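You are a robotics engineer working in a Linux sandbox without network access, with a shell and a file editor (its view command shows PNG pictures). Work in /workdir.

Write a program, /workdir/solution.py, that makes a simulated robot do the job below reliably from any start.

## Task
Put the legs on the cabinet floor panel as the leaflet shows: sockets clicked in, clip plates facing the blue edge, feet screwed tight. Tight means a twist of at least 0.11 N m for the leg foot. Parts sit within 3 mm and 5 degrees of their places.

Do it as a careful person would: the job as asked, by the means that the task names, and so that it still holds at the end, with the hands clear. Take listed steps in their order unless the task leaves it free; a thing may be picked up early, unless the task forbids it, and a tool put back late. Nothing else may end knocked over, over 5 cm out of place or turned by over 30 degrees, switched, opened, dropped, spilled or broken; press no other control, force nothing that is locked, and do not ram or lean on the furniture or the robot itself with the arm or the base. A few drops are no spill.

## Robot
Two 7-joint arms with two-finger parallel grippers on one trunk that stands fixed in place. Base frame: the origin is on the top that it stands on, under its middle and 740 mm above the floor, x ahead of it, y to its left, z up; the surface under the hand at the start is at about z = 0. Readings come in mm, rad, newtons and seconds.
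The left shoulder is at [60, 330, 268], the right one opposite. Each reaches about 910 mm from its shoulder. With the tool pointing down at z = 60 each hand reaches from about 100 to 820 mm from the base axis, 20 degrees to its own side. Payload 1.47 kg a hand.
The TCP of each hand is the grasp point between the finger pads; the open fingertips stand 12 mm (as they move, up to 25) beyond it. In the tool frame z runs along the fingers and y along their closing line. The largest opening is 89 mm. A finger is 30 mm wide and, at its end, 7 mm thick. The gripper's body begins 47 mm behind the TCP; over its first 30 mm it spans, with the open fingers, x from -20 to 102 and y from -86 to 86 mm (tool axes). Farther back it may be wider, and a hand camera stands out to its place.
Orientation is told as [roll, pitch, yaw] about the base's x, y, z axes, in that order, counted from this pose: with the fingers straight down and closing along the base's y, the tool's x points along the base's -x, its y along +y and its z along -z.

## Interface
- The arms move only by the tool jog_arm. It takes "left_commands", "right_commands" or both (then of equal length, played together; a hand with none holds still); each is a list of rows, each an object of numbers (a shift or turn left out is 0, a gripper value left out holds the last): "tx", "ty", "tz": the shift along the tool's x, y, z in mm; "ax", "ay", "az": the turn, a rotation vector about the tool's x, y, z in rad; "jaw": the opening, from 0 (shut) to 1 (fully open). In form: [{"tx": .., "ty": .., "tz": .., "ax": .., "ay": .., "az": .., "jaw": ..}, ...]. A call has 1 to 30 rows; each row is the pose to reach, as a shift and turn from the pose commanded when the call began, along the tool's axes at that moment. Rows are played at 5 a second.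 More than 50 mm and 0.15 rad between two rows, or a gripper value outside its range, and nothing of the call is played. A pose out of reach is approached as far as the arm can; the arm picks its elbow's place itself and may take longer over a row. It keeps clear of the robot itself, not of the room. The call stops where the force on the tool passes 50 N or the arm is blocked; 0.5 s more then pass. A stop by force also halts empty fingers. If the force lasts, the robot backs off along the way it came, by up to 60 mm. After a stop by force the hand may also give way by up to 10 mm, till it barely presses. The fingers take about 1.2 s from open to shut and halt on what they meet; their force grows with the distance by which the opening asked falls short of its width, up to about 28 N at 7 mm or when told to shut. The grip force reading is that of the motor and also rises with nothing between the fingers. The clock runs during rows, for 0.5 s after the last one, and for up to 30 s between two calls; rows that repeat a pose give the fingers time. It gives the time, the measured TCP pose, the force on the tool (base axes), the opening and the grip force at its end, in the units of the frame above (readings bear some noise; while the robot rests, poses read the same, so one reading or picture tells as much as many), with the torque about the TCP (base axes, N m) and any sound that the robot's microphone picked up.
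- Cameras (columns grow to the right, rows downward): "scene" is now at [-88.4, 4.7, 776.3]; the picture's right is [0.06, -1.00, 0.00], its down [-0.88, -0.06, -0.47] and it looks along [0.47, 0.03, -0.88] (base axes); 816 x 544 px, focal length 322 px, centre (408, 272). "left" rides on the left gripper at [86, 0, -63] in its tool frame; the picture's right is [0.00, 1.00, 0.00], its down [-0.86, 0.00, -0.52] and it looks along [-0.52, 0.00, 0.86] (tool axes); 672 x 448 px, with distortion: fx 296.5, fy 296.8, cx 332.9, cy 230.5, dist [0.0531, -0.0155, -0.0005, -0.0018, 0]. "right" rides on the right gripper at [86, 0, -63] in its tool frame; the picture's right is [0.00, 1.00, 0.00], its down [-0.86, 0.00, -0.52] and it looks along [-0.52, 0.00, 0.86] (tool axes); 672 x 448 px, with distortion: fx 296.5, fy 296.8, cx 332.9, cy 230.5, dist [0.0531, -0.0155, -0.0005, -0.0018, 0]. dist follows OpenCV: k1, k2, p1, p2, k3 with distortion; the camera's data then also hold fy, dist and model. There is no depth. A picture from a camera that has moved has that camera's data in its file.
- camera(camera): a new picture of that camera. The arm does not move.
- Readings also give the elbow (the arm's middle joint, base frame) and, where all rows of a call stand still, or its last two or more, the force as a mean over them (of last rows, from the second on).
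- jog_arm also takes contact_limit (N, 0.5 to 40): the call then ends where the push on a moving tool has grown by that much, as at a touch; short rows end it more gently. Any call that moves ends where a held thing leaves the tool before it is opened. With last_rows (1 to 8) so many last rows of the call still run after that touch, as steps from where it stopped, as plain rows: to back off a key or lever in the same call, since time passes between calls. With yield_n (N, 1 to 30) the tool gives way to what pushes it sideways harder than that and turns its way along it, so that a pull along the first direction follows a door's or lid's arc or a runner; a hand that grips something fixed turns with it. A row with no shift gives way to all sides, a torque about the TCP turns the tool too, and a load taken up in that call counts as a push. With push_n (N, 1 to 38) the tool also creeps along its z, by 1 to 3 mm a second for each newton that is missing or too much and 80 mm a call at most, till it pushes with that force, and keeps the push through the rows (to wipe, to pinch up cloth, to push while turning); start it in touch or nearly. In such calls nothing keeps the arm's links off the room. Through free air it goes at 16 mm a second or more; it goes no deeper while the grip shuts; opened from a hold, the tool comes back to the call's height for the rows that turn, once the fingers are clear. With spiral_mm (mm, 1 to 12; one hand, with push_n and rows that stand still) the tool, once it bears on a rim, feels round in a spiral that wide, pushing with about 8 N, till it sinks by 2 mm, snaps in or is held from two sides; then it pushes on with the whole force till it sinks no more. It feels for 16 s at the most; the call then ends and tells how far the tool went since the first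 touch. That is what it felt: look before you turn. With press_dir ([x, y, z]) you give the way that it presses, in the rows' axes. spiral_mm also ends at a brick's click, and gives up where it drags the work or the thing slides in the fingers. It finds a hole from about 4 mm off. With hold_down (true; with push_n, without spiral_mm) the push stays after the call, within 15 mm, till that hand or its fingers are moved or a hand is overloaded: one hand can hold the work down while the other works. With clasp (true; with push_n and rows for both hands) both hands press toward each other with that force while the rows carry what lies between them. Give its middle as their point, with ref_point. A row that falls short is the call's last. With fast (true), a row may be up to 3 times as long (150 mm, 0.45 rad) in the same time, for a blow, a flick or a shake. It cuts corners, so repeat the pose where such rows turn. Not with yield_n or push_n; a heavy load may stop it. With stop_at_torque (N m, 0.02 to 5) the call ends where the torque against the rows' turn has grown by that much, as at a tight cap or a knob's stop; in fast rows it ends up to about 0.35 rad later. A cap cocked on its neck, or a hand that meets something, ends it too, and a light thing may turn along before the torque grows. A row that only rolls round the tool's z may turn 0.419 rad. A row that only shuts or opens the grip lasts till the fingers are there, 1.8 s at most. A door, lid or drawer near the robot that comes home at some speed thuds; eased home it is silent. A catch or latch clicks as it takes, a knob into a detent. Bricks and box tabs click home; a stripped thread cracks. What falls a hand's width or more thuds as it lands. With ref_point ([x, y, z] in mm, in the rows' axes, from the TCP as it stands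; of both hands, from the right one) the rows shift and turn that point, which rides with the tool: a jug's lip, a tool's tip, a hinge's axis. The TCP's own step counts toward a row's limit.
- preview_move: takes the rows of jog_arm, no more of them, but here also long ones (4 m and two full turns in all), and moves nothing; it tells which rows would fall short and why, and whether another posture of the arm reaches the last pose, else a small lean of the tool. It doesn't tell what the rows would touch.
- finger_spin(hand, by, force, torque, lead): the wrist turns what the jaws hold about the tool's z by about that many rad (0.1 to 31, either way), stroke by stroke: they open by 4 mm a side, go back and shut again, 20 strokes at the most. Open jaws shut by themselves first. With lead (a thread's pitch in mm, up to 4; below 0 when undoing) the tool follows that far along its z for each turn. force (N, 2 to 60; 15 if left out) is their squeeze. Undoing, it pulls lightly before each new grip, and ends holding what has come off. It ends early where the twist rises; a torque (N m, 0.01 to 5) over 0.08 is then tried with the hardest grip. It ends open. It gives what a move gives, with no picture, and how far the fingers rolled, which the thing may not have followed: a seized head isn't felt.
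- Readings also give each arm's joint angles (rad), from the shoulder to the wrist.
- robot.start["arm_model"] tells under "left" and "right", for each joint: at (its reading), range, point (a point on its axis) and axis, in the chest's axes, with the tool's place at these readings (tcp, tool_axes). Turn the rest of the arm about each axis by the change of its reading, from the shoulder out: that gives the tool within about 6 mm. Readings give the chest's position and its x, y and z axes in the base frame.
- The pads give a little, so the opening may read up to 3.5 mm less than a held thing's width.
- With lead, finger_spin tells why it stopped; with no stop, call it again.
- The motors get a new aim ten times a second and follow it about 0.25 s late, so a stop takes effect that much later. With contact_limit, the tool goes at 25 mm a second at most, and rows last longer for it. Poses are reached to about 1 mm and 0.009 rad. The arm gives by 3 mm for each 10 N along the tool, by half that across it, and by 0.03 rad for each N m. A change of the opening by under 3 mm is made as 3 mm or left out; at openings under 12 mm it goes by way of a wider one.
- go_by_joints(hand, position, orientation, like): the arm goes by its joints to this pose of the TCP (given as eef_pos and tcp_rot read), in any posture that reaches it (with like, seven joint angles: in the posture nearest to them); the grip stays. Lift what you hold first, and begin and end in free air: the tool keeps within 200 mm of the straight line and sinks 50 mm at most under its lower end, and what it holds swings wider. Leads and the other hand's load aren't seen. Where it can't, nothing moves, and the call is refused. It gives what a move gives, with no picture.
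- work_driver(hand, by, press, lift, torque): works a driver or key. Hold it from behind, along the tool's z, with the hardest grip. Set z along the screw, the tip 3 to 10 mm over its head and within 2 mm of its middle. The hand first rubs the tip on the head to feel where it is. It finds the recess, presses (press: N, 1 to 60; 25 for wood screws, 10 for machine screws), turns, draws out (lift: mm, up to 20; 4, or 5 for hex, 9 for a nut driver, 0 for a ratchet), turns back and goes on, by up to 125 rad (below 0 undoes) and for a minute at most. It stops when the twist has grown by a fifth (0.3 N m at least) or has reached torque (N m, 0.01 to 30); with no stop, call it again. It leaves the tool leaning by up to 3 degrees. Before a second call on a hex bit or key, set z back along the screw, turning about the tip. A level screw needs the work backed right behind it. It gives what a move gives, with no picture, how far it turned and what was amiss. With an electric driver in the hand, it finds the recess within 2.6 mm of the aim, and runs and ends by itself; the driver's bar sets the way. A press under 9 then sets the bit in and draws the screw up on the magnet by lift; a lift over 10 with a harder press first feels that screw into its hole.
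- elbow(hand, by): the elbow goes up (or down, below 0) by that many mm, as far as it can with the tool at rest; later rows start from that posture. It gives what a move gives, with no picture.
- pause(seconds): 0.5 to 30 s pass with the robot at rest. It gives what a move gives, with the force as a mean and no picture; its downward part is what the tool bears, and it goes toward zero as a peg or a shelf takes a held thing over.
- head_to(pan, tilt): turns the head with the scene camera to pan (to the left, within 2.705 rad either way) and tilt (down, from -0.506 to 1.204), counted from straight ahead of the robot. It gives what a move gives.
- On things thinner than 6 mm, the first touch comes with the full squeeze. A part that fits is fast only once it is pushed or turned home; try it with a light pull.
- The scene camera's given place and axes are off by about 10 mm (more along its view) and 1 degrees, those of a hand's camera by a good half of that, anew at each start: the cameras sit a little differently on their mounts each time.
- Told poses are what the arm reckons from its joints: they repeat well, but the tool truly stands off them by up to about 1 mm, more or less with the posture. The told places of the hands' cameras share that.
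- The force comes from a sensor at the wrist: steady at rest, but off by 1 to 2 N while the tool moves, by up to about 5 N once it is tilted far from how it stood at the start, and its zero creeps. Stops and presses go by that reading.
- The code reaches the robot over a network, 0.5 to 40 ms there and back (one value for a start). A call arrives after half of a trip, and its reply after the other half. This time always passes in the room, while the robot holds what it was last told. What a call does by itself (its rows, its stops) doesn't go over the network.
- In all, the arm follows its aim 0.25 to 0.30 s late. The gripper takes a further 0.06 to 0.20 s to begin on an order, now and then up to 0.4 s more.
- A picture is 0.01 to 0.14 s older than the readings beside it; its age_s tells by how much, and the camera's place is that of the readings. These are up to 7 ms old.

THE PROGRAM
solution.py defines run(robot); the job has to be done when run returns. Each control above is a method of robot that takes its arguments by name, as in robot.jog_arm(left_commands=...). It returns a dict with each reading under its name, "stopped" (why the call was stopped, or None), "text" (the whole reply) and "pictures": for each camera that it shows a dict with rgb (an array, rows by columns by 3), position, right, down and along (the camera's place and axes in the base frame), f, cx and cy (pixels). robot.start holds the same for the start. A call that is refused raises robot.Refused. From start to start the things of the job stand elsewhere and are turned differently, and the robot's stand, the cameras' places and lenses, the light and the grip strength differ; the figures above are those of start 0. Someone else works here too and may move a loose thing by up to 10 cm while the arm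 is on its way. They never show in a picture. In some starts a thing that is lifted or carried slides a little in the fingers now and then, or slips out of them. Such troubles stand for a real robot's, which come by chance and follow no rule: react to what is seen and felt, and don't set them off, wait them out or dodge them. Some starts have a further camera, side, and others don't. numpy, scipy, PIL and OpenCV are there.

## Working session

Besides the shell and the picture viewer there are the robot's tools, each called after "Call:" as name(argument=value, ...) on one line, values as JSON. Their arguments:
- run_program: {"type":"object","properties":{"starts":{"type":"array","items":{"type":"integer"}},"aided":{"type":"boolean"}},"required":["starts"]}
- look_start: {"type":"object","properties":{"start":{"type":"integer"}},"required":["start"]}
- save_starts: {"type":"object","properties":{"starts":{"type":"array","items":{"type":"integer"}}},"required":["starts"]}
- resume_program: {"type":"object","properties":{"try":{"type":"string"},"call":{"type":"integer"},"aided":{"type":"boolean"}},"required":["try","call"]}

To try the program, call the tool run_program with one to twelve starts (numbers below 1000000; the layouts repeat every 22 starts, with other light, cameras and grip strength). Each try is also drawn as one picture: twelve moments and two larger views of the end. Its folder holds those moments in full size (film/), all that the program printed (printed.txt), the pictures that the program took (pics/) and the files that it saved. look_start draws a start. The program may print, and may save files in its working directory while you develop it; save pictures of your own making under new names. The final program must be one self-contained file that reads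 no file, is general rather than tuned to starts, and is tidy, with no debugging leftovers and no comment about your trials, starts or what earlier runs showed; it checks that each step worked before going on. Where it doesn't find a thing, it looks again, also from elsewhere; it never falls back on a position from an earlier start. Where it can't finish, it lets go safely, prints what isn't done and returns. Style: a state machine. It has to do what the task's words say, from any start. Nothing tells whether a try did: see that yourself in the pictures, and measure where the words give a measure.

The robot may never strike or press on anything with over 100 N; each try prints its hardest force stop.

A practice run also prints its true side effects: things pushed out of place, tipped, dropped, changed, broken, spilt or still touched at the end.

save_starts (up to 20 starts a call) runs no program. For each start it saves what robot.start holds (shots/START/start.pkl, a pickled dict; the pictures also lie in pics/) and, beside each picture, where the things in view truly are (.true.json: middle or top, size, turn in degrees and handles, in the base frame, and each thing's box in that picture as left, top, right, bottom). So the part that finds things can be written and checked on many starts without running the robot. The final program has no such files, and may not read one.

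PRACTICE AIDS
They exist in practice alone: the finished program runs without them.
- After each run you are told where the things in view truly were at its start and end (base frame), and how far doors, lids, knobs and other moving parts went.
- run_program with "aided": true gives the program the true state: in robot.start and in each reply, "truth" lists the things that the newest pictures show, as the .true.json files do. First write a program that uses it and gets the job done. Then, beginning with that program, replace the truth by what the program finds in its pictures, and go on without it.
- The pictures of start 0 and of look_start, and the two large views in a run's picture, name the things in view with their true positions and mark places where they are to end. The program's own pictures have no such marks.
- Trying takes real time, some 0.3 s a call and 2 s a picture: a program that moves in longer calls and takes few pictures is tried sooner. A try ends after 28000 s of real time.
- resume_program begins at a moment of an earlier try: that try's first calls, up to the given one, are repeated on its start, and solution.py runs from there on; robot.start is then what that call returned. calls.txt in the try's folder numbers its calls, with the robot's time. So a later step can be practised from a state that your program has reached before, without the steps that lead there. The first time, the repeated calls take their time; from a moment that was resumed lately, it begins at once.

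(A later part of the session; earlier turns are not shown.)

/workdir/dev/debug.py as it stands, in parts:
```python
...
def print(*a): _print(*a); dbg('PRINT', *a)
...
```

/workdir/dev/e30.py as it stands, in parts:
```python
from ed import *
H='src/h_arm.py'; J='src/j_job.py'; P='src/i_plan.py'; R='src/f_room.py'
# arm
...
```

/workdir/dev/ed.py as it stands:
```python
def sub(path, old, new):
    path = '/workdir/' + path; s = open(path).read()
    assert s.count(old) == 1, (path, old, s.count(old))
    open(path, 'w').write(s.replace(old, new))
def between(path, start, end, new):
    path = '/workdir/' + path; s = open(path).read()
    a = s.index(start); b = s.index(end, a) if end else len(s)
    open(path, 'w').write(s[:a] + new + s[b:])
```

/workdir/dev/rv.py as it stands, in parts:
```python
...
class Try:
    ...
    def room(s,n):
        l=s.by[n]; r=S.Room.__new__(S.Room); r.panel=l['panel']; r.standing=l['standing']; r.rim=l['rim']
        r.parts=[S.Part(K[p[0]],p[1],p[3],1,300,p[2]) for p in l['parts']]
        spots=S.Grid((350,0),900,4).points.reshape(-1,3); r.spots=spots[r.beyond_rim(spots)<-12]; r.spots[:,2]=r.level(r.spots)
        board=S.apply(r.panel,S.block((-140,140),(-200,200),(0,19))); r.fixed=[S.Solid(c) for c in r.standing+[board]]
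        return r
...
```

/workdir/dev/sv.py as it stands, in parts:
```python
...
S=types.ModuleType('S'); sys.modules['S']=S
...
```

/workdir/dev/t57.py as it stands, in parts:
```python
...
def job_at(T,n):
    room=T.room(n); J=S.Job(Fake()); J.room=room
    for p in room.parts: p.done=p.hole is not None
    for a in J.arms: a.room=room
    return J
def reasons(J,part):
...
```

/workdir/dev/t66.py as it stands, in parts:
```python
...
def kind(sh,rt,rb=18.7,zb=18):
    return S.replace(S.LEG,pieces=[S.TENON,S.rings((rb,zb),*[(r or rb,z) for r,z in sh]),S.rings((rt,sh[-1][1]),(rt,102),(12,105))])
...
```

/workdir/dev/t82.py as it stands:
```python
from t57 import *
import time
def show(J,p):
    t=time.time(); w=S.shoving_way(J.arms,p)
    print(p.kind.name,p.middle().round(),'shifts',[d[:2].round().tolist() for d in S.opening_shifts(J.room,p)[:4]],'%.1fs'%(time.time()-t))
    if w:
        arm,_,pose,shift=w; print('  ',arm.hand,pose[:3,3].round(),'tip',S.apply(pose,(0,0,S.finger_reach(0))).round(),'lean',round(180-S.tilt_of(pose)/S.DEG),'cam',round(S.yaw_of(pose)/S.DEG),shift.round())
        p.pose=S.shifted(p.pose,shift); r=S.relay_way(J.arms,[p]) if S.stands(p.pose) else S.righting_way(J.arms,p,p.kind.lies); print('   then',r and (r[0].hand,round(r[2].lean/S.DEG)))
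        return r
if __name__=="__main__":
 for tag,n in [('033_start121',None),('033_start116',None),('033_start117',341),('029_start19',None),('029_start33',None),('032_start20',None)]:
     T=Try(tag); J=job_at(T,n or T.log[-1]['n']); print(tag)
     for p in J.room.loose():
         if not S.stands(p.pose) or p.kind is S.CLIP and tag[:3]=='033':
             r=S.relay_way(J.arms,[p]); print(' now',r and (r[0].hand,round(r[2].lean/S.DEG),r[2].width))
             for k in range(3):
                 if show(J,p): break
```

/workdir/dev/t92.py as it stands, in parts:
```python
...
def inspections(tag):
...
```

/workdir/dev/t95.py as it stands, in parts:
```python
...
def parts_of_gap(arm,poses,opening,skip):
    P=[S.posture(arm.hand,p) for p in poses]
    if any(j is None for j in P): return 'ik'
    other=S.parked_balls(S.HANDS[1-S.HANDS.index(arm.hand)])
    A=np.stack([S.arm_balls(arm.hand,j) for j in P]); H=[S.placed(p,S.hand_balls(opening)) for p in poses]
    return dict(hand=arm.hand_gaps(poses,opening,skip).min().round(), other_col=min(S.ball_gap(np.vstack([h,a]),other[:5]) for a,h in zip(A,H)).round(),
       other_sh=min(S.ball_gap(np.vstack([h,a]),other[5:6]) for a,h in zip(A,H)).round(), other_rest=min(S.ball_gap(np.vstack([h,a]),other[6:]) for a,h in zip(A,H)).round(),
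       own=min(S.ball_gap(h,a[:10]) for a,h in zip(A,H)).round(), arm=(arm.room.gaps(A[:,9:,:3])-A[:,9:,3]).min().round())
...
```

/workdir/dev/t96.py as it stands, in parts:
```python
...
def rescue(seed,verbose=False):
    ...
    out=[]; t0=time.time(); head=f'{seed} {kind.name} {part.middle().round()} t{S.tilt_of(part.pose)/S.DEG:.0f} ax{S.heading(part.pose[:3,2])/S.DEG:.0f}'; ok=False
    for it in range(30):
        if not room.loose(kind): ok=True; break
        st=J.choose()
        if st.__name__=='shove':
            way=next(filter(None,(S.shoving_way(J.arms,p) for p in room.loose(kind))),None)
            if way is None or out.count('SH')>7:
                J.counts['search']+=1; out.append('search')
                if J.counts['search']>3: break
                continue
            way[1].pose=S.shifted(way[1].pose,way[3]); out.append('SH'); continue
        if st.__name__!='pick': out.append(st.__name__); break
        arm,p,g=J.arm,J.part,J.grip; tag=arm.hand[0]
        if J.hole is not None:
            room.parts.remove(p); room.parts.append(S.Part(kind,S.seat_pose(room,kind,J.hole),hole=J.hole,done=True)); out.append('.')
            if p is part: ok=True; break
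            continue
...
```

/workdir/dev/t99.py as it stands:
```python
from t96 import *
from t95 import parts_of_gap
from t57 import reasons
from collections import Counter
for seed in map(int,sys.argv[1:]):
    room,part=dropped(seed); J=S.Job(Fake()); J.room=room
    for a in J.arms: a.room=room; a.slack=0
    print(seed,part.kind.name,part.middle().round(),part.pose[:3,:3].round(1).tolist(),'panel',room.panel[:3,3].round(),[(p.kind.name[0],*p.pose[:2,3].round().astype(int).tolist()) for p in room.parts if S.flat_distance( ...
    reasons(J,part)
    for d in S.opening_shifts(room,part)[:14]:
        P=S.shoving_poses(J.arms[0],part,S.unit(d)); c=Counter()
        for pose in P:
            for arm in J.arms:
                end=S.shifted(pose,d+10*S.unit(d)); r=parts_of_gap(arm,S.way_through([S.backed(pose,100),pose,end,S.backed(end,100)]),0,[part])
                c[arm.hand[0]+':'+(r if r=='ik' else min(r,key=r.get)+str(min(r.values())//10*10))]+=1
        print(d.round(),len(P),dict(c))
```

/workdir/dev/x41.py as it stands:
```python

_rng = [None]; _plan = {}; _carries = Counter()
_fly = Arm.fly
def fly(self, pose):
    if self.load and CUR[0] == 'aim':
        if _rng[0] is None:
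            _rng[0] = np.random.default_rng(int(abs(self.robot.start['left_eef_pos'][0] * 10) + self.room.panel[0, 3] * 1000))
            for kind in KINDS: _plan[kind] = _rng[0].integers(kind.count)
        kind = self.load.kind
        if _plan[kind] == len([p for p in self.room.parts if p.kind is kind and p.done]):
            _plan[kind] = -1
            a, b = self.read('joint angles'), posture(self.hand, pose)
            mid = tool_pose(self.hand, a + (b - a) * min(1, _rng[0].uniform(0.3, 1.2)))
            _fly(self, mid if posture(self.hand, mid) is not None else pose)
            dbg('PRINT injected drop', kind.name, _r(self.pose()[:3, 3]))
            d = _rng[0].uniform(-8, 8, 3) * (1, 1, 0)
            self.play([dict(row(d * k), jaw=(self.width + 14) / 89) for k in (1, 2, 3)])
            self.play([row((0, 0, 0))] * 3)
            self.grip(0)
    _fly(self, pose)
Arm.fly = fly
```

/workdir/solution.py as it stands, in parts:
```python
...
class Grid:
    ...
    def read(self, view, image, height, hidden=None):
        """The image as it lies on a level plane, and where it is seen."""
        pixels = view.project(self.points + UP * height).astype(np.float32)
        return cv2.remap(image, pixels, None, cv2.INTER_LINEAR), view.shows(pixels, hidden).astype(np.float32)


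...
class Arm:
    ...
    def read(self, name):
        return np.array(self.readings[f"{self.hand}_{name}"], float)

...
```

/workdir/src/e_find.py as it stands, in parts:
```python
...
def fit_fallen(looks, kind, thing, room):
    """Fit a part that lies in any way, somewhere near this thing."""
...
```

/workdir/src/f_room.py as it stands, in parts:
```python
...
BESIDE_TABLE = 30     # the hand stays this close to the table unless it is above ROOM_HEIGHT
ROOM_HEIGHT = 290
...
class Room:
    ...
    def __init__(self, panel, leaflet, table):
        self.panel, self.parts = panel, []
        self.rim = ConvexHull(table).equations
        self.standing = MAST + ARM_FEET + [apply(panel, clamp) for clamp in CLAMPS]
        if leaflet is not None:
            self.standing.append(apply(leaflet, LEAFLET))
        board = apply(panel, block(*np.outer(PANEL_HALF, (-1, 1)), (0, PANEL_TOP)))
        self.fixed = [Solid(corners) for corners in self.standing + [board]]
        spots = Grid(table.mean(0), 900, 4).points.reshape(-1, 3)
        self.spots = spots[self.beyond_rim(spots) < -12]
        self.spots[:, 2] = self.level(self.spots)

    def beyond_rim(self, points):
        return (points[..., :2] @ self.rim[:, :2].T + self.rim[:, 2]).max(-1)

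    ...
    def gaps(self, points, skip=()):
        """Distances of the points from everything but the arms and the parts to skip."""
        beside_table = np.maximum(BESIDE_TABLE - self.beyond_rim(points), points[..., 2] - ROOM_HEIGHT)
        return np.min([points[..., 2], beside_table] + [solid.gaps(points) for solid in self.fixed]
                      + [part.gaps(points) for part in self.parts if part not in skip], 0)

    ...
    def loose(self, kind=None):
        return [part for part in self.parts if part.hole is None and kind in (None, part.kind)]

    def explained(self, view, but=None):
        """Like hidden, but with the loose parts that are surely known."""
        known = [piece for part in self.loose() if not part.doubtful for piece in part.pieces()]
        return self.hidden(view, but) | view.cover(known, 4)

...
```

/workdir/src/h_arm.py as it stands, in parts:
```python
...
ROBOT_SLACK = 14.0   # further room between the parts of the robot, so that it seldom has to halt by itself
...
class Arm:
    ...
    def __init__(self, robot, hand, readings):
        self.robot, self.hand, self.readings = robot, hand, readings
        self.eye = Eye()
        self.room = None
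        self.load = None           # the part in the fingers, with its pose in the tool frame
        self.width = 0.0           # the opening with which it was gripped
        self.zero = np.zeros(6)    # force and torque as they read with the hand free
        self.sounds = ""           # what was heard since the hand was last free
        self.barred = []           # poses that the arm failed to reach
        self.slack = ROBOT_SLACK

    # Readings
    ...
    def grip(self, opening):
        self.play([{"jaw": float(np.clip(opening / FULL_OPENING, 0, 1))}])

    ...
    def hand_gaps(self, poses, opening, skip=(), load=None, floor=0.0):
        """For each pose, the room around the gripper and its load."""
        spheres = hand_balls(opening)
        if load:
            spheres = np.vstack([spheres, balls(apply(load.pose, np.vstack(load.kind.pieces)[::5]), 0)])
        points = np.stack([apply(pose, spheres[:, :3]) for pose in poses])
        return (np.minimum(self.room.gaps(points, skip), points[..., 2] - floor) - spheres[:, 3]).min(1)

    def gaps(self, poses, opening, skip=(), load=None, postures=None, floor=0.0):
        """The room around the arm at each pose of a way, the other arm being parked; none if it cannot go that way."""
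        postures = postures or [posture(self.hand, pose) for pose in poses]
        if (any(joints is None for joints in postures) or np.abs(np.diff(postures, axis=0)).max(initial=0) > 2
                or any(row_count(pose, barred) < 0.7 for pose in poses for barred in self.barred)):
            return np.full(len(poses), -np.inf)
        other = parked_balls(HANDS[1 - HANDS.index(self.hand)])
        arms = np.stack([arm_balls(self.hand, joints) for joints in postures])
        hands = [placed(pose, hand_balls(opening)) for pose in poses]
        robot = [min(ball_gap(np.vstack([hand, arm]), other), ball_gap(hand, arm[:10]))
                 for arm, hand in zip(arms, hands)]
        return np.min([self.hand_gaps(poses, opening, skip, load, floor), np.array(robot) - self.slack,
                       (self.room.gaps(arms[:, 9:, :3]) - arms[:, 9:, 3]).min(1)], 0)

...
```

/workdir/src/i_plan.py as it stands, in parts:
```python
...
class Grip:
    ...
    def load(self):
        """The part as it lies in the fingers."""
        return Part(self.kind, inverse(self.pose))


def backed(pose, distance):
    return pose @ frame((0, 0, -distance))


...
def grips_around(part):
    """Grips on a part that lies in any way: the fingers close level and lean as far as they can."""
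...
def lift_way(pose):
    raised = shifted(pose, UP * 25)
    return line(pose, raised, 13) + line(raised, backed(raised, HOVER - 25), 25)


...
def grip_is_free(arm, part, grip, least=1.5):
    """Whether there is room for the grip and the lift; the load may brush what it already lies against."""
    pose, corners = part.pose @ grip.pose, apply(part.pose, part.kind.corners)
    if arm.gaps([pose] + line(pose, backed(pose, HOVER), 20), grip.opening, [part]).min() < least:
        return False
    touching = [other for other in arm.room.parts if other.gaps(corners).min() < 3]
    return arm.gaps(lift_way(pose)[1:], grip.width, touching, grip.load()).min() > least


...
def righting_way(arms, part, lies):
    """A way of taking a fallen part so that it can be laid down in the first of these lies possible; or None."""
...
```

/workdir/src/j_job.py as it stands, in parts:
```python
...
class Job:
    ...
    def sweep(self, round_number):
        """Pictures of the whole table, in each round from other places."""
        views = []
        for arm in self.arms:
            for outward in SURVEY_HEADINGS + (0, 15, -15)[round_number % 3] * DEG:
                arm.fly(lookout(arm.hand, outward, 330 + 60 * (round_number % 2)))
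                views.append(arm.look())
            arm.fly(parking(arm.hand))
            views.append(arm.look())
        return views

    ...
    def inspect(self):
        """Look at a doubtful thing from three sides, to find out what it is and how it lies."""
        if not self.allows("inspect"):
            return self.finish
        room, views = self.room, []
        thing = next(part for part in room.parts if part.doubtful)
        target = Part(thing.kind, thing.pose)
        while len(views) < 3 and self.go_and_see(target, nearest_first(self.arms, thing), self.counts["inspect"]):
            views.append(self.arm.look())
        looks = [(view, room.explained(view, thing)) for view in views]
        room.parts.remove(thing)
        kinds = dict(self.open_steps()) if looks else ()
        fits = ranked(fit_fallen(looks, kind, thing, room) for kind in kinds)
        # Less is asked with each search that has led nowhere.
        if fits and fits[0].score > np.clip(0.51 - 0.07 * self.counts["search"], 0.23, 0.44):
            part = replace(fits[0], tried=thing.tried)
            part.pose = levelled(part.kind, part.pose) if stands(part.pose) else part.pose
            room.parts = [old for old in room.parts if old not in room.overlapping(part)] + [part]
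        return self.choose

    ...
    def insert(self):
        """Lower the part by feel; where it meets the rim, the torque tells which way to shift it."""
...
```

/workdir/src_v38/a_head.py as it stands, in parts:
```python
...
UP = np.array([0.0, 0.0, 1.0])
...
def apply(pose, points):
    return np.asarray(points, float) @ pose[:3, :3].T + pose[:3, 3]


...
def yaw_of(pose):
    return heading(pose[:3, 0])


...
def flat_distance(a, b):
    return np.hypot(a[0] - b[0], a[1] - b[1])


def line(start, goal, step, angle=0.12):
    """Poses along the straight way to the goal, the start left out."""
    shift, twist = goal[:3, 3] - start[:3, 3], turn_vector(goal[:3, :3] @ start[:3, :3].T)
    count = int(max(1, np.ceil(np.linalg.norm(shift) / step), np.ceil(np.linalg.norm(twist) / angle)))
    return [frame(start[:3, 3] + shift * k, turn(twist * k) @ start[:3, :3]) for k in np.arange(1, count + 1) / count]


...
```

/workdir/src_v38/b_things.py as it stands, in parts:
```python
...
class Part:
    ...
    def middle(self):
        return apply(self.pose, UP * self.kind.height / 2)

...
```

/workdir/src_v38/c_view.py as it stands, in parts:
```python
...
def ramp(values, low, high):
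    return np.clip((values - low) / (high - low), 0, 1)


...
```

```bash
cd /workdir; python3 - <<'EOF'
import sys; sys.path.insert(0,'dev')
from ed import *
sub('src/h_arm.py','''        self.slack = ROBOT_SLACK
''','')
sub('src/h_arm.py','''        return np.min([self.hand_gaps(poses, opening, skip, load, floor), np.array(robot) - self.slack,
''','''        slack = ROBOT_SLACK * (1 - self.room.need)
        return np.min([self.hand_gaps(poses, opening, skip, load, floor), np.array(robot) - slack,
''')
sub('src/j_job.py','''        for arm in self.arms:
            arm.slack = ROBOT_SLACK * ramp(self.counts["search"], 3, 1)
''','''        self.room.need = ramp(self.counts["search"], 1, 4)
''')
sub('src/j_job.py','''        # Less is asked with each search that has led nowhere.
        if fits and fits[0].score > np.clip(0.51 - 0.07 * self.counts["search"], 0.23, 0.44):
''','''        if fits and fits[0].score > 0.44 - 0.21 * room.need:
''')
sub('src/f_room.py','''        self.panel, self.parts = panel, []
''','''        self.panel, self.parts = panel, []
        self.need = 0.0    # rises to 1 as searches lead nowhere; less room and less likeness are then asked for
''')
sub('src/f_room.py','''        beside_table = np.maximum(BESIDE_TABLE - self.beyond_rim(points), points[..., 2] - ROOM_HEIGHT)
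''','''        overhang = BESIDE_TABLE * (1 + 3 * self.need)
        beside_table = np.maximum(overhang - self.beyond_rim(points), points[..., 2] - ROOM_HEIGHT)
''')
sub('dev/rv.py','r.panel=l','r.need=0.0; r.panel=l')
sub('dev/t96.py',"J.counts['search']>3","J.counts['search']>4")
sub('dev/t99.py',"a.slack=0","room.need=1")
EOF
cd dev; python3 t96.py 305 320 364 | cut -c1-200; cat > t100.py <<'EOF'
from t82 import *
from t92 import inspections
for T,ns,room,th in inspections('038_start157'):
    if ns[0]!=401: continue
    looks=[(v,room.explained(v,th)) for v in map(T.view,ns)]; f=S.fit_fallen(looks,S.LEG,th,room)
    J=job_at(T,ns[0]); J.room.parts=[p for p in J.room.parts if S.flat_distance(p.middle(),f.middle())>40]+[f]; print(J.room.beyond_rim(f.middle()))
    for need in (0,.33,.67,1):
        J.room.need=need; w=S.righting_way(J.arms,f,f.kind.lies); print(need,w and (w[0].hand,w[2].lean/S.DEG,w[2].width))
T=Try('038_start154'); J=job_at(T,T.log[-1]['n']); f=J.room.loose(S.LEG)[0]
for need in (0,.33,.67,1):
    J.room.need=need; w=S.righting_way(J.arms,f,f.kind.lies); print(need,w and (w[0].hand,w[2].lean/S.DEG,w[2].width)); w or show(J,S.replace(f))
EOF
python3 t100.py
```

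```text
FAIL 305 leg [136. 341.  19.] t90 ax93 . . . search search search search 21s
OK   320 leg [510. 608.  19.] t90 ax23 . . r~20w38t0 . search l~0w38t90 r~40w38t0 . 13s
OK   364 leg [636. 283.  19.] t90 ax-159 search search SH l~0w38t90 r~-40w38t0 . 8s
-34.38203650319974
0 None
0.33 None
0.67 None
1 None
0 None
leg [ 116. -268.   19.] shifts [[225.0, -130.0], [113.0, -65.0], [67.0, 251.0], [165.0, -95.0]] 2.7s
0.33 None
leg [ 116. -268.   19.] shifts [[225.0, -130.0], [113.0, -65.0], [67.0, 251.0], [165.0, -95.0]] 3.2s
0.67 ('right', np.float64(29.999999999999996), 28)
1 ('right', np.float64(29.999999999999996), 28)
```

```bash
cd /workdir/dev; cat > t100.py <<'EOF'
from t82 import *
from t92 import inspections
from t95 import parts_of_gap
for T,ns,room,th in inspections('038_start157'):
    if ns[0]!=401: continue
    looks=[(v,room.explained(v,th)) for v in map(T.view,ns)]; f=S.fit_fallen(looks,S.LEG,th,room)
    J=job_at(T,ns[0]); J.room.parts=[p for p in J.room.parts if S.flat_distance(p.middle(),f.middle())>40]+[f]; print(J.room.beyond_rim(f.middle()),f.pose[:3,2].round(2),J.room.standing[-1].round().tolist())
    for need in (0,1):
        J.room.need=need; reasons(J,f); show(J,S.replace(f))
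    arm=J.arms[0]
    for g in S.grips_around(f):
        pose=f.pose@g.pose
        if arm.hand_gaps([pose],g.width+7,[f])[0]>1.5:
            r=parts_of_gap(arm,[pose]+S.line(pose,S.backed(pose,S.HOVER),20),g.width+7,[f])
            print(arm.hand,g.width,round(g.lean/S.DEG),pose[:3,3].round(),pose[:3,2].round(2),'cam',round(S.yaw_of(pose)/S.DEG),r if r=='ik' else {k:float(v) for k,v in r.items() if k in ('hand','arm')})
EOF
python3 t100.py | cut -c1-250 | head -60
```

```text
-34.38203650319974 [-0.79 -0.61  0.01] [[527.0, -118.0, 0.0], [505.0, 301.0, 0.0], [720.0, -108.0, 0.0], [698.0, 311.0, 0.0], [661.0, -111.0, 265.0], [639.0, 308.0, 265.0], [665.0, -111.0, 265.0], [643.0, 308.0, 265.0]]
grips 282
left {'hand': 282} best hand gap -17.5
right {'hand': 282} best hand gap -17.5
leg [694. 342.  20.] shifts [[-130.0, 225.0], [-67.0, 251.0]] 0.7s
grips 282
left {'hand': 277, 'ik': 2, 'approach': 1, 'lift': 2} best hand gap 7.0
right {'hand': 277, 'ik': 5} best hand gap 7.0
leg [694. 342.  20.] shifts [[-130.0, 225.0], [-67.0, 251.0]] 1.1s
left 38 20 [703. 346.  34.] [-0.37 -0.08 -0.93] cam 41 ik
left 38 20 [702. 348.  35.] [-0.27 -0.21 -0.94] cam 37 ik
left 38 30 [704. 350.  32.] [-0.4  -0.31 -0.87] cam 37 ik
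left 38 10 [698. 349.  36.] [-0.03 -0.24 -0.97] cam 36 {'hand': 7.0, 'arm': 23.0}
left 38 20 [700. 350.  34.] [-0.17 -0.34 -0.93] cam 34 {'hand': 4.0, 'arm': 49.0}
```

```bash
cd /workdir; python3 - <<'EOF'
import sys; sys.path.insert(0,'dev')
from ed import *
sub('src/i_plan.py','''    return arm.gaps(lift_way(pose)[1:], grip.width, touching, grip.load()).min() > least
''','''    least = np.clip(arm.room.gaps(corners + UP * 25, touching).min() - 1, -2, least)
    return arm.gaps(lift_way(pose)[1:], grip.width, touching, grip.load()).min() > least
''')
EOF
cd dev; python3 t100.py | cut -c1-250 | head -8; (python3 t17.py 0 1 2 3 4 5 6 7 8 9 10 > /tmp/a.txt &); python3 t17.py 11 12 13 14 15 16 17 18 19 20 21 > /tmp/b.txt; sleep 15; cat /tmp/a.txt /tmp/b.txt | cut -c1-200; cd ..; awk 'length>120' src/*.py
```

```text
-34.38203650319974 [-0.79 -0.61  0.01] [[527.0, -118.0, 0.0], [505.0, 301.0, 0.0], [720.0, -108.0, 0.0], [698.0, 311.0, 0.0], [661.0, -111.0, 265.0], [639.0, 308.0, 265.0], [665.0, -111.0, 265.0], [643.0, 308.0, 265.0]]
grips 282
left {'hand': 282} best hand gap -17.5
right {'hand': 282} best hand gap -17.5
leg [694. 342.  20.] shifts [[-130.0, 225.0], [-67.0, 251.0]] 0.8s
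grips 282
left {'hand': 277, 'ik': 2, 'approach': 1, 'lift': 2} best hand gap 7.0
right {'hand': 277, 'ik': 5} best hand gap 7.0
0 lS0 lS2 rS1 lS~20w46 lS3 lL0 lL2 lL1 rL~20w38 rL3 rC[lrlr]1 lC[lrlr]0 lF<180>0 rF<180>1 rF~20w53 rF<180>3 lF~20w53 lF<180>2 review rows 426 fl 40 25s 
1 rS1 rS3 rS0 lS2 lL0 lL2 rL1 rL~20w38 rL3 rC[lrlr]1(4/14) rC~20w48 rC[lrlr]0 rF<180>1 lF<180>0 lF<180>2 rF~20w53 rF<180>3 review rows 428 fl 36 23s 
2 lS0 lS2 lS1 rS3 rL1 rL3 lL0 lL2 rC~0w11 rC[lrlr]1 lC~-20w48 lC[lrlr]0 lF<180>0 rF~20w53 rF<180>1 lF~20w53 lF<180>2 rF~20w53 rF<180>3 review rows 420 fl 45 33s 
3 lS0 lS2 lS1 lS3 lL0 lL2 lL1 lL3 lC[lrlr]0 rC[lrlr]1 rF<180>1 rF<180>3 rF~20w53 rF<180>0 lF~20w53 lF<180>2 review rows 409 fl 34 21s 
4 rS1 rS3 rS0 rS2 rL1 rL3 rL0 lL2 lC[lrlr]0 lC[lrlr]1 lF<180>0 lF<180>2 rF~20w53 rF<180>1 rF~20w53 rF<180>3 review rows 417 fl 34 20s 
5 lS0/30 lS2 lS1 lS3 lL0 lL2 rL1 lL~20w38 lL3 lC[lrlr]1 lC~20w48 rC[lrl-]0/30 lF<180>0 lF<180>2 rF<180>1 rF<180>3 review rows 441 fl 38 27s 
6 rS1 rS3 rS0 lS2 lL0 lL2 lL1 rL3 rC~20w56 rC[lrlr]1 SH lC~-20w48 lC[lrlr]0 lF<180>0 lF<180>2(2/14) lF<180>1 rF<180>3 review rows 401 fl 35 21s 
7 lS0 lS2 lS1 lS~20w46 lS3 lL0 lL2 rL1 rL3 lC[lrlr]0 rC~40w48(4/14) rC[lrlr]1 rF<180>1(4/14) rF<180>3 lF<180>0 rF~20w53 rF<180>2 review rows 433 fl 38 24s 
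8 lS0 lS2 lS1 rS~20w46 rS3 rL1 lL0 lL2 rL~20w38 rL3 lC[lrlr]0 rC~-20w48 rC[lrlr]1 rF<180>1 rF<180>3 lF~20w53 lF<180>0 rF~20w53 rF<180>2 review rows 438 fl 44 33s 
9 lS0 lS2 rS1 rS~20w46 rS3 rL1 rL3 rL0 lL~20w38 lL2 lC[lrlr]0(2/7) lC[lrlr]1 lF<180>0 rF<180>1 lF~20w53 lF<180>2 rF~20w53 rF<180>3 review rows 446 fl 40 39s 
10 lS0 rS1 rS3 lS~20w46 lS2 lL0 lL2 lL1 rL3 lC[lrlr]0 rC~20w56 rC[lrlr]1 rF<180>1 rF<180>3 lF<180>0 lF<180>2 review rows 379 fl 38 24s 
11 lS0/30 lS2 lS1 rS~20w46 rS3 rL1 rL0/30 lL2 lL3 lC[lrlr]1 lC~40w48(2/7) lC[----]0/30 lF<97>0/30 lF<180>2 lF<180>1 lF~30w53 lF<180>3 review rows 456 fl 37 31s 
12 lS0 lS2 rS1 lS~20w46 lS3 lL0 lL2 rL1 rL~20w38 rL3 rC[lrlr]1 lC[lrlr]0 rF<180>1 lF~20w53 lF<180>0 rF~-30w53 rF<180>3 lF~20w53 lF<180>2 review rows 437 fl 46 36s 
13 rS0 rS1 rS2 rS3 rL0 rL1 rL~20w38 rL2 lL~20w38 lL3 rC[lrlr]0 lC~30w56 lC[lrlr]1 rF<180>1 rF<180>0 rF<180>2 rF~20w53 rF<180>3 review rows 446 fl 39 36s 
14 rS0 rS1 lS2 lS3 lL0 rL1 rL~20w38 rL3 lL~20w38 lL2 lC[lrl-]0/30(8/7) lC[lrlr]1 lF<180>0 lF<180>2 lF<180>1 rF~20w53 rF<180>3 review rows 441 fl 37 24s 
15 rS1 rS3 rS0 rS2 rL1 lL0 lL2 rL~20w38 rL3 rC~0w11 rC[lrlr]1 lC~20w48 lC[lrlr]0 lF<180>0 lF<180>2 rF<180>1 rF~20w53 rF<180>3 review rows 414 fl 38 22s 
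16 lS0/30 lS2 rS1 lS~20w46 lS3 lL0/30 lL2 rL~20w38 rL1 lL~20w38 lL3 rC~0w11 rC[lrlr]1 lC~20w48 rC[lrl-]0/30 lF<180>0 lF<180>2 lF<180>1 rF~20w53 rF<180>3 review rows 476 fl 47 28s 
17 lS0 rS1 rS3 lS~20w46 lS2 lL0 lL2 lL1 rL3 lC[lrlr]0 rC~20w48 rC[lrlr]1 rF<180>1 lF<180>0 rF~20w53 rF<180>3 lF~20w53 lF<180>2 review rows 425 fl 42 31s 
18 lS0/30 lS2 rS~20w46 rS1 lS~20w46 lS3 lL0/30 lL2 lL1 rL~20w38 rL3 rC[lrlr]1 lC[l-l-]0/30 lF<142>0/30 lF<180>2 rF<180>1 rF~20w53 rF<180>3 review rows 464 fl 42 41s 
19 lS0 lS2 lS1 rS~20w46 rS3 rL1 rL3 lL0 lL2 rC~20w56 rC[lrlr]1 lC~30w56 lC[lrlr]0 lF<180>0 lF<180>2 lF<180>1 rF<180>3 review rows 396 fl 38 26s 
20 rS1 rS3 rS~20w46 rS0 lS~20w46 lS2 lL0 lL2 rL1 rL3 rC[lrlr]1 rC~20w48 rC[lrlr]0 rF<180>1 rF<180>3 rF<180>0 lF<180>2 review rows 418 fl 35 32s 
21 lS0 lS2 rS1 rS3 rL1 rL3 rL0 lL2 lC[lrlr]0 rC~20w48 rC[lrlr]1 rF<180>1 rF<180>3 lF<180>0 lF~30w53 lF<180>2 review rows 398 fl 36 23s 
```

```bash
cd /workdir/dev; cat >> t100.py <<'EOF'
    for g in S.grips_around(f):
        pose=f.pose@g.pose
        if arm.gaps([pose]+S.line(pose,S.backed(pose,S.HOVER),20),g.width+7,[f]).min()>1.5:
            print('lift',arm.gaps(S.lift_way(pose)[1:],g.width,[f],g.load()).round(),arm.gaps(S.lift_way(pose)[1:],g.width,[f]).round(), room.gaps(S.apply(f.pose,f.kind.corners)+S.UP*25,[f]+room.parts).min())
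EOF
python3 t100.py | grep ^lift
```

```text
lift [-9. -3.  3.  9.] [10. 16. 22. 28.] -8.938714042419349
lift [-9. -2.  4. 10. 16.] [10. 17. 24. 23. 20.] -8.938714042419349
```

```bash
cd /workdir; python3 - <<'EOF'
import sys; sys.path.insert(0,'dev')
from ed import *
sub('src/i_plan.py','''touching).min() - 1, -2, least)''','''touching).min() - 1, -2 - 10 * arm.room.need, least)''')
EOF
awk 'length>120' src/*.py; dev/mk.sh x41.py; python3 -c "import ast;ast.parse(open('solution.py').read())"
```

```text
(no output)
```

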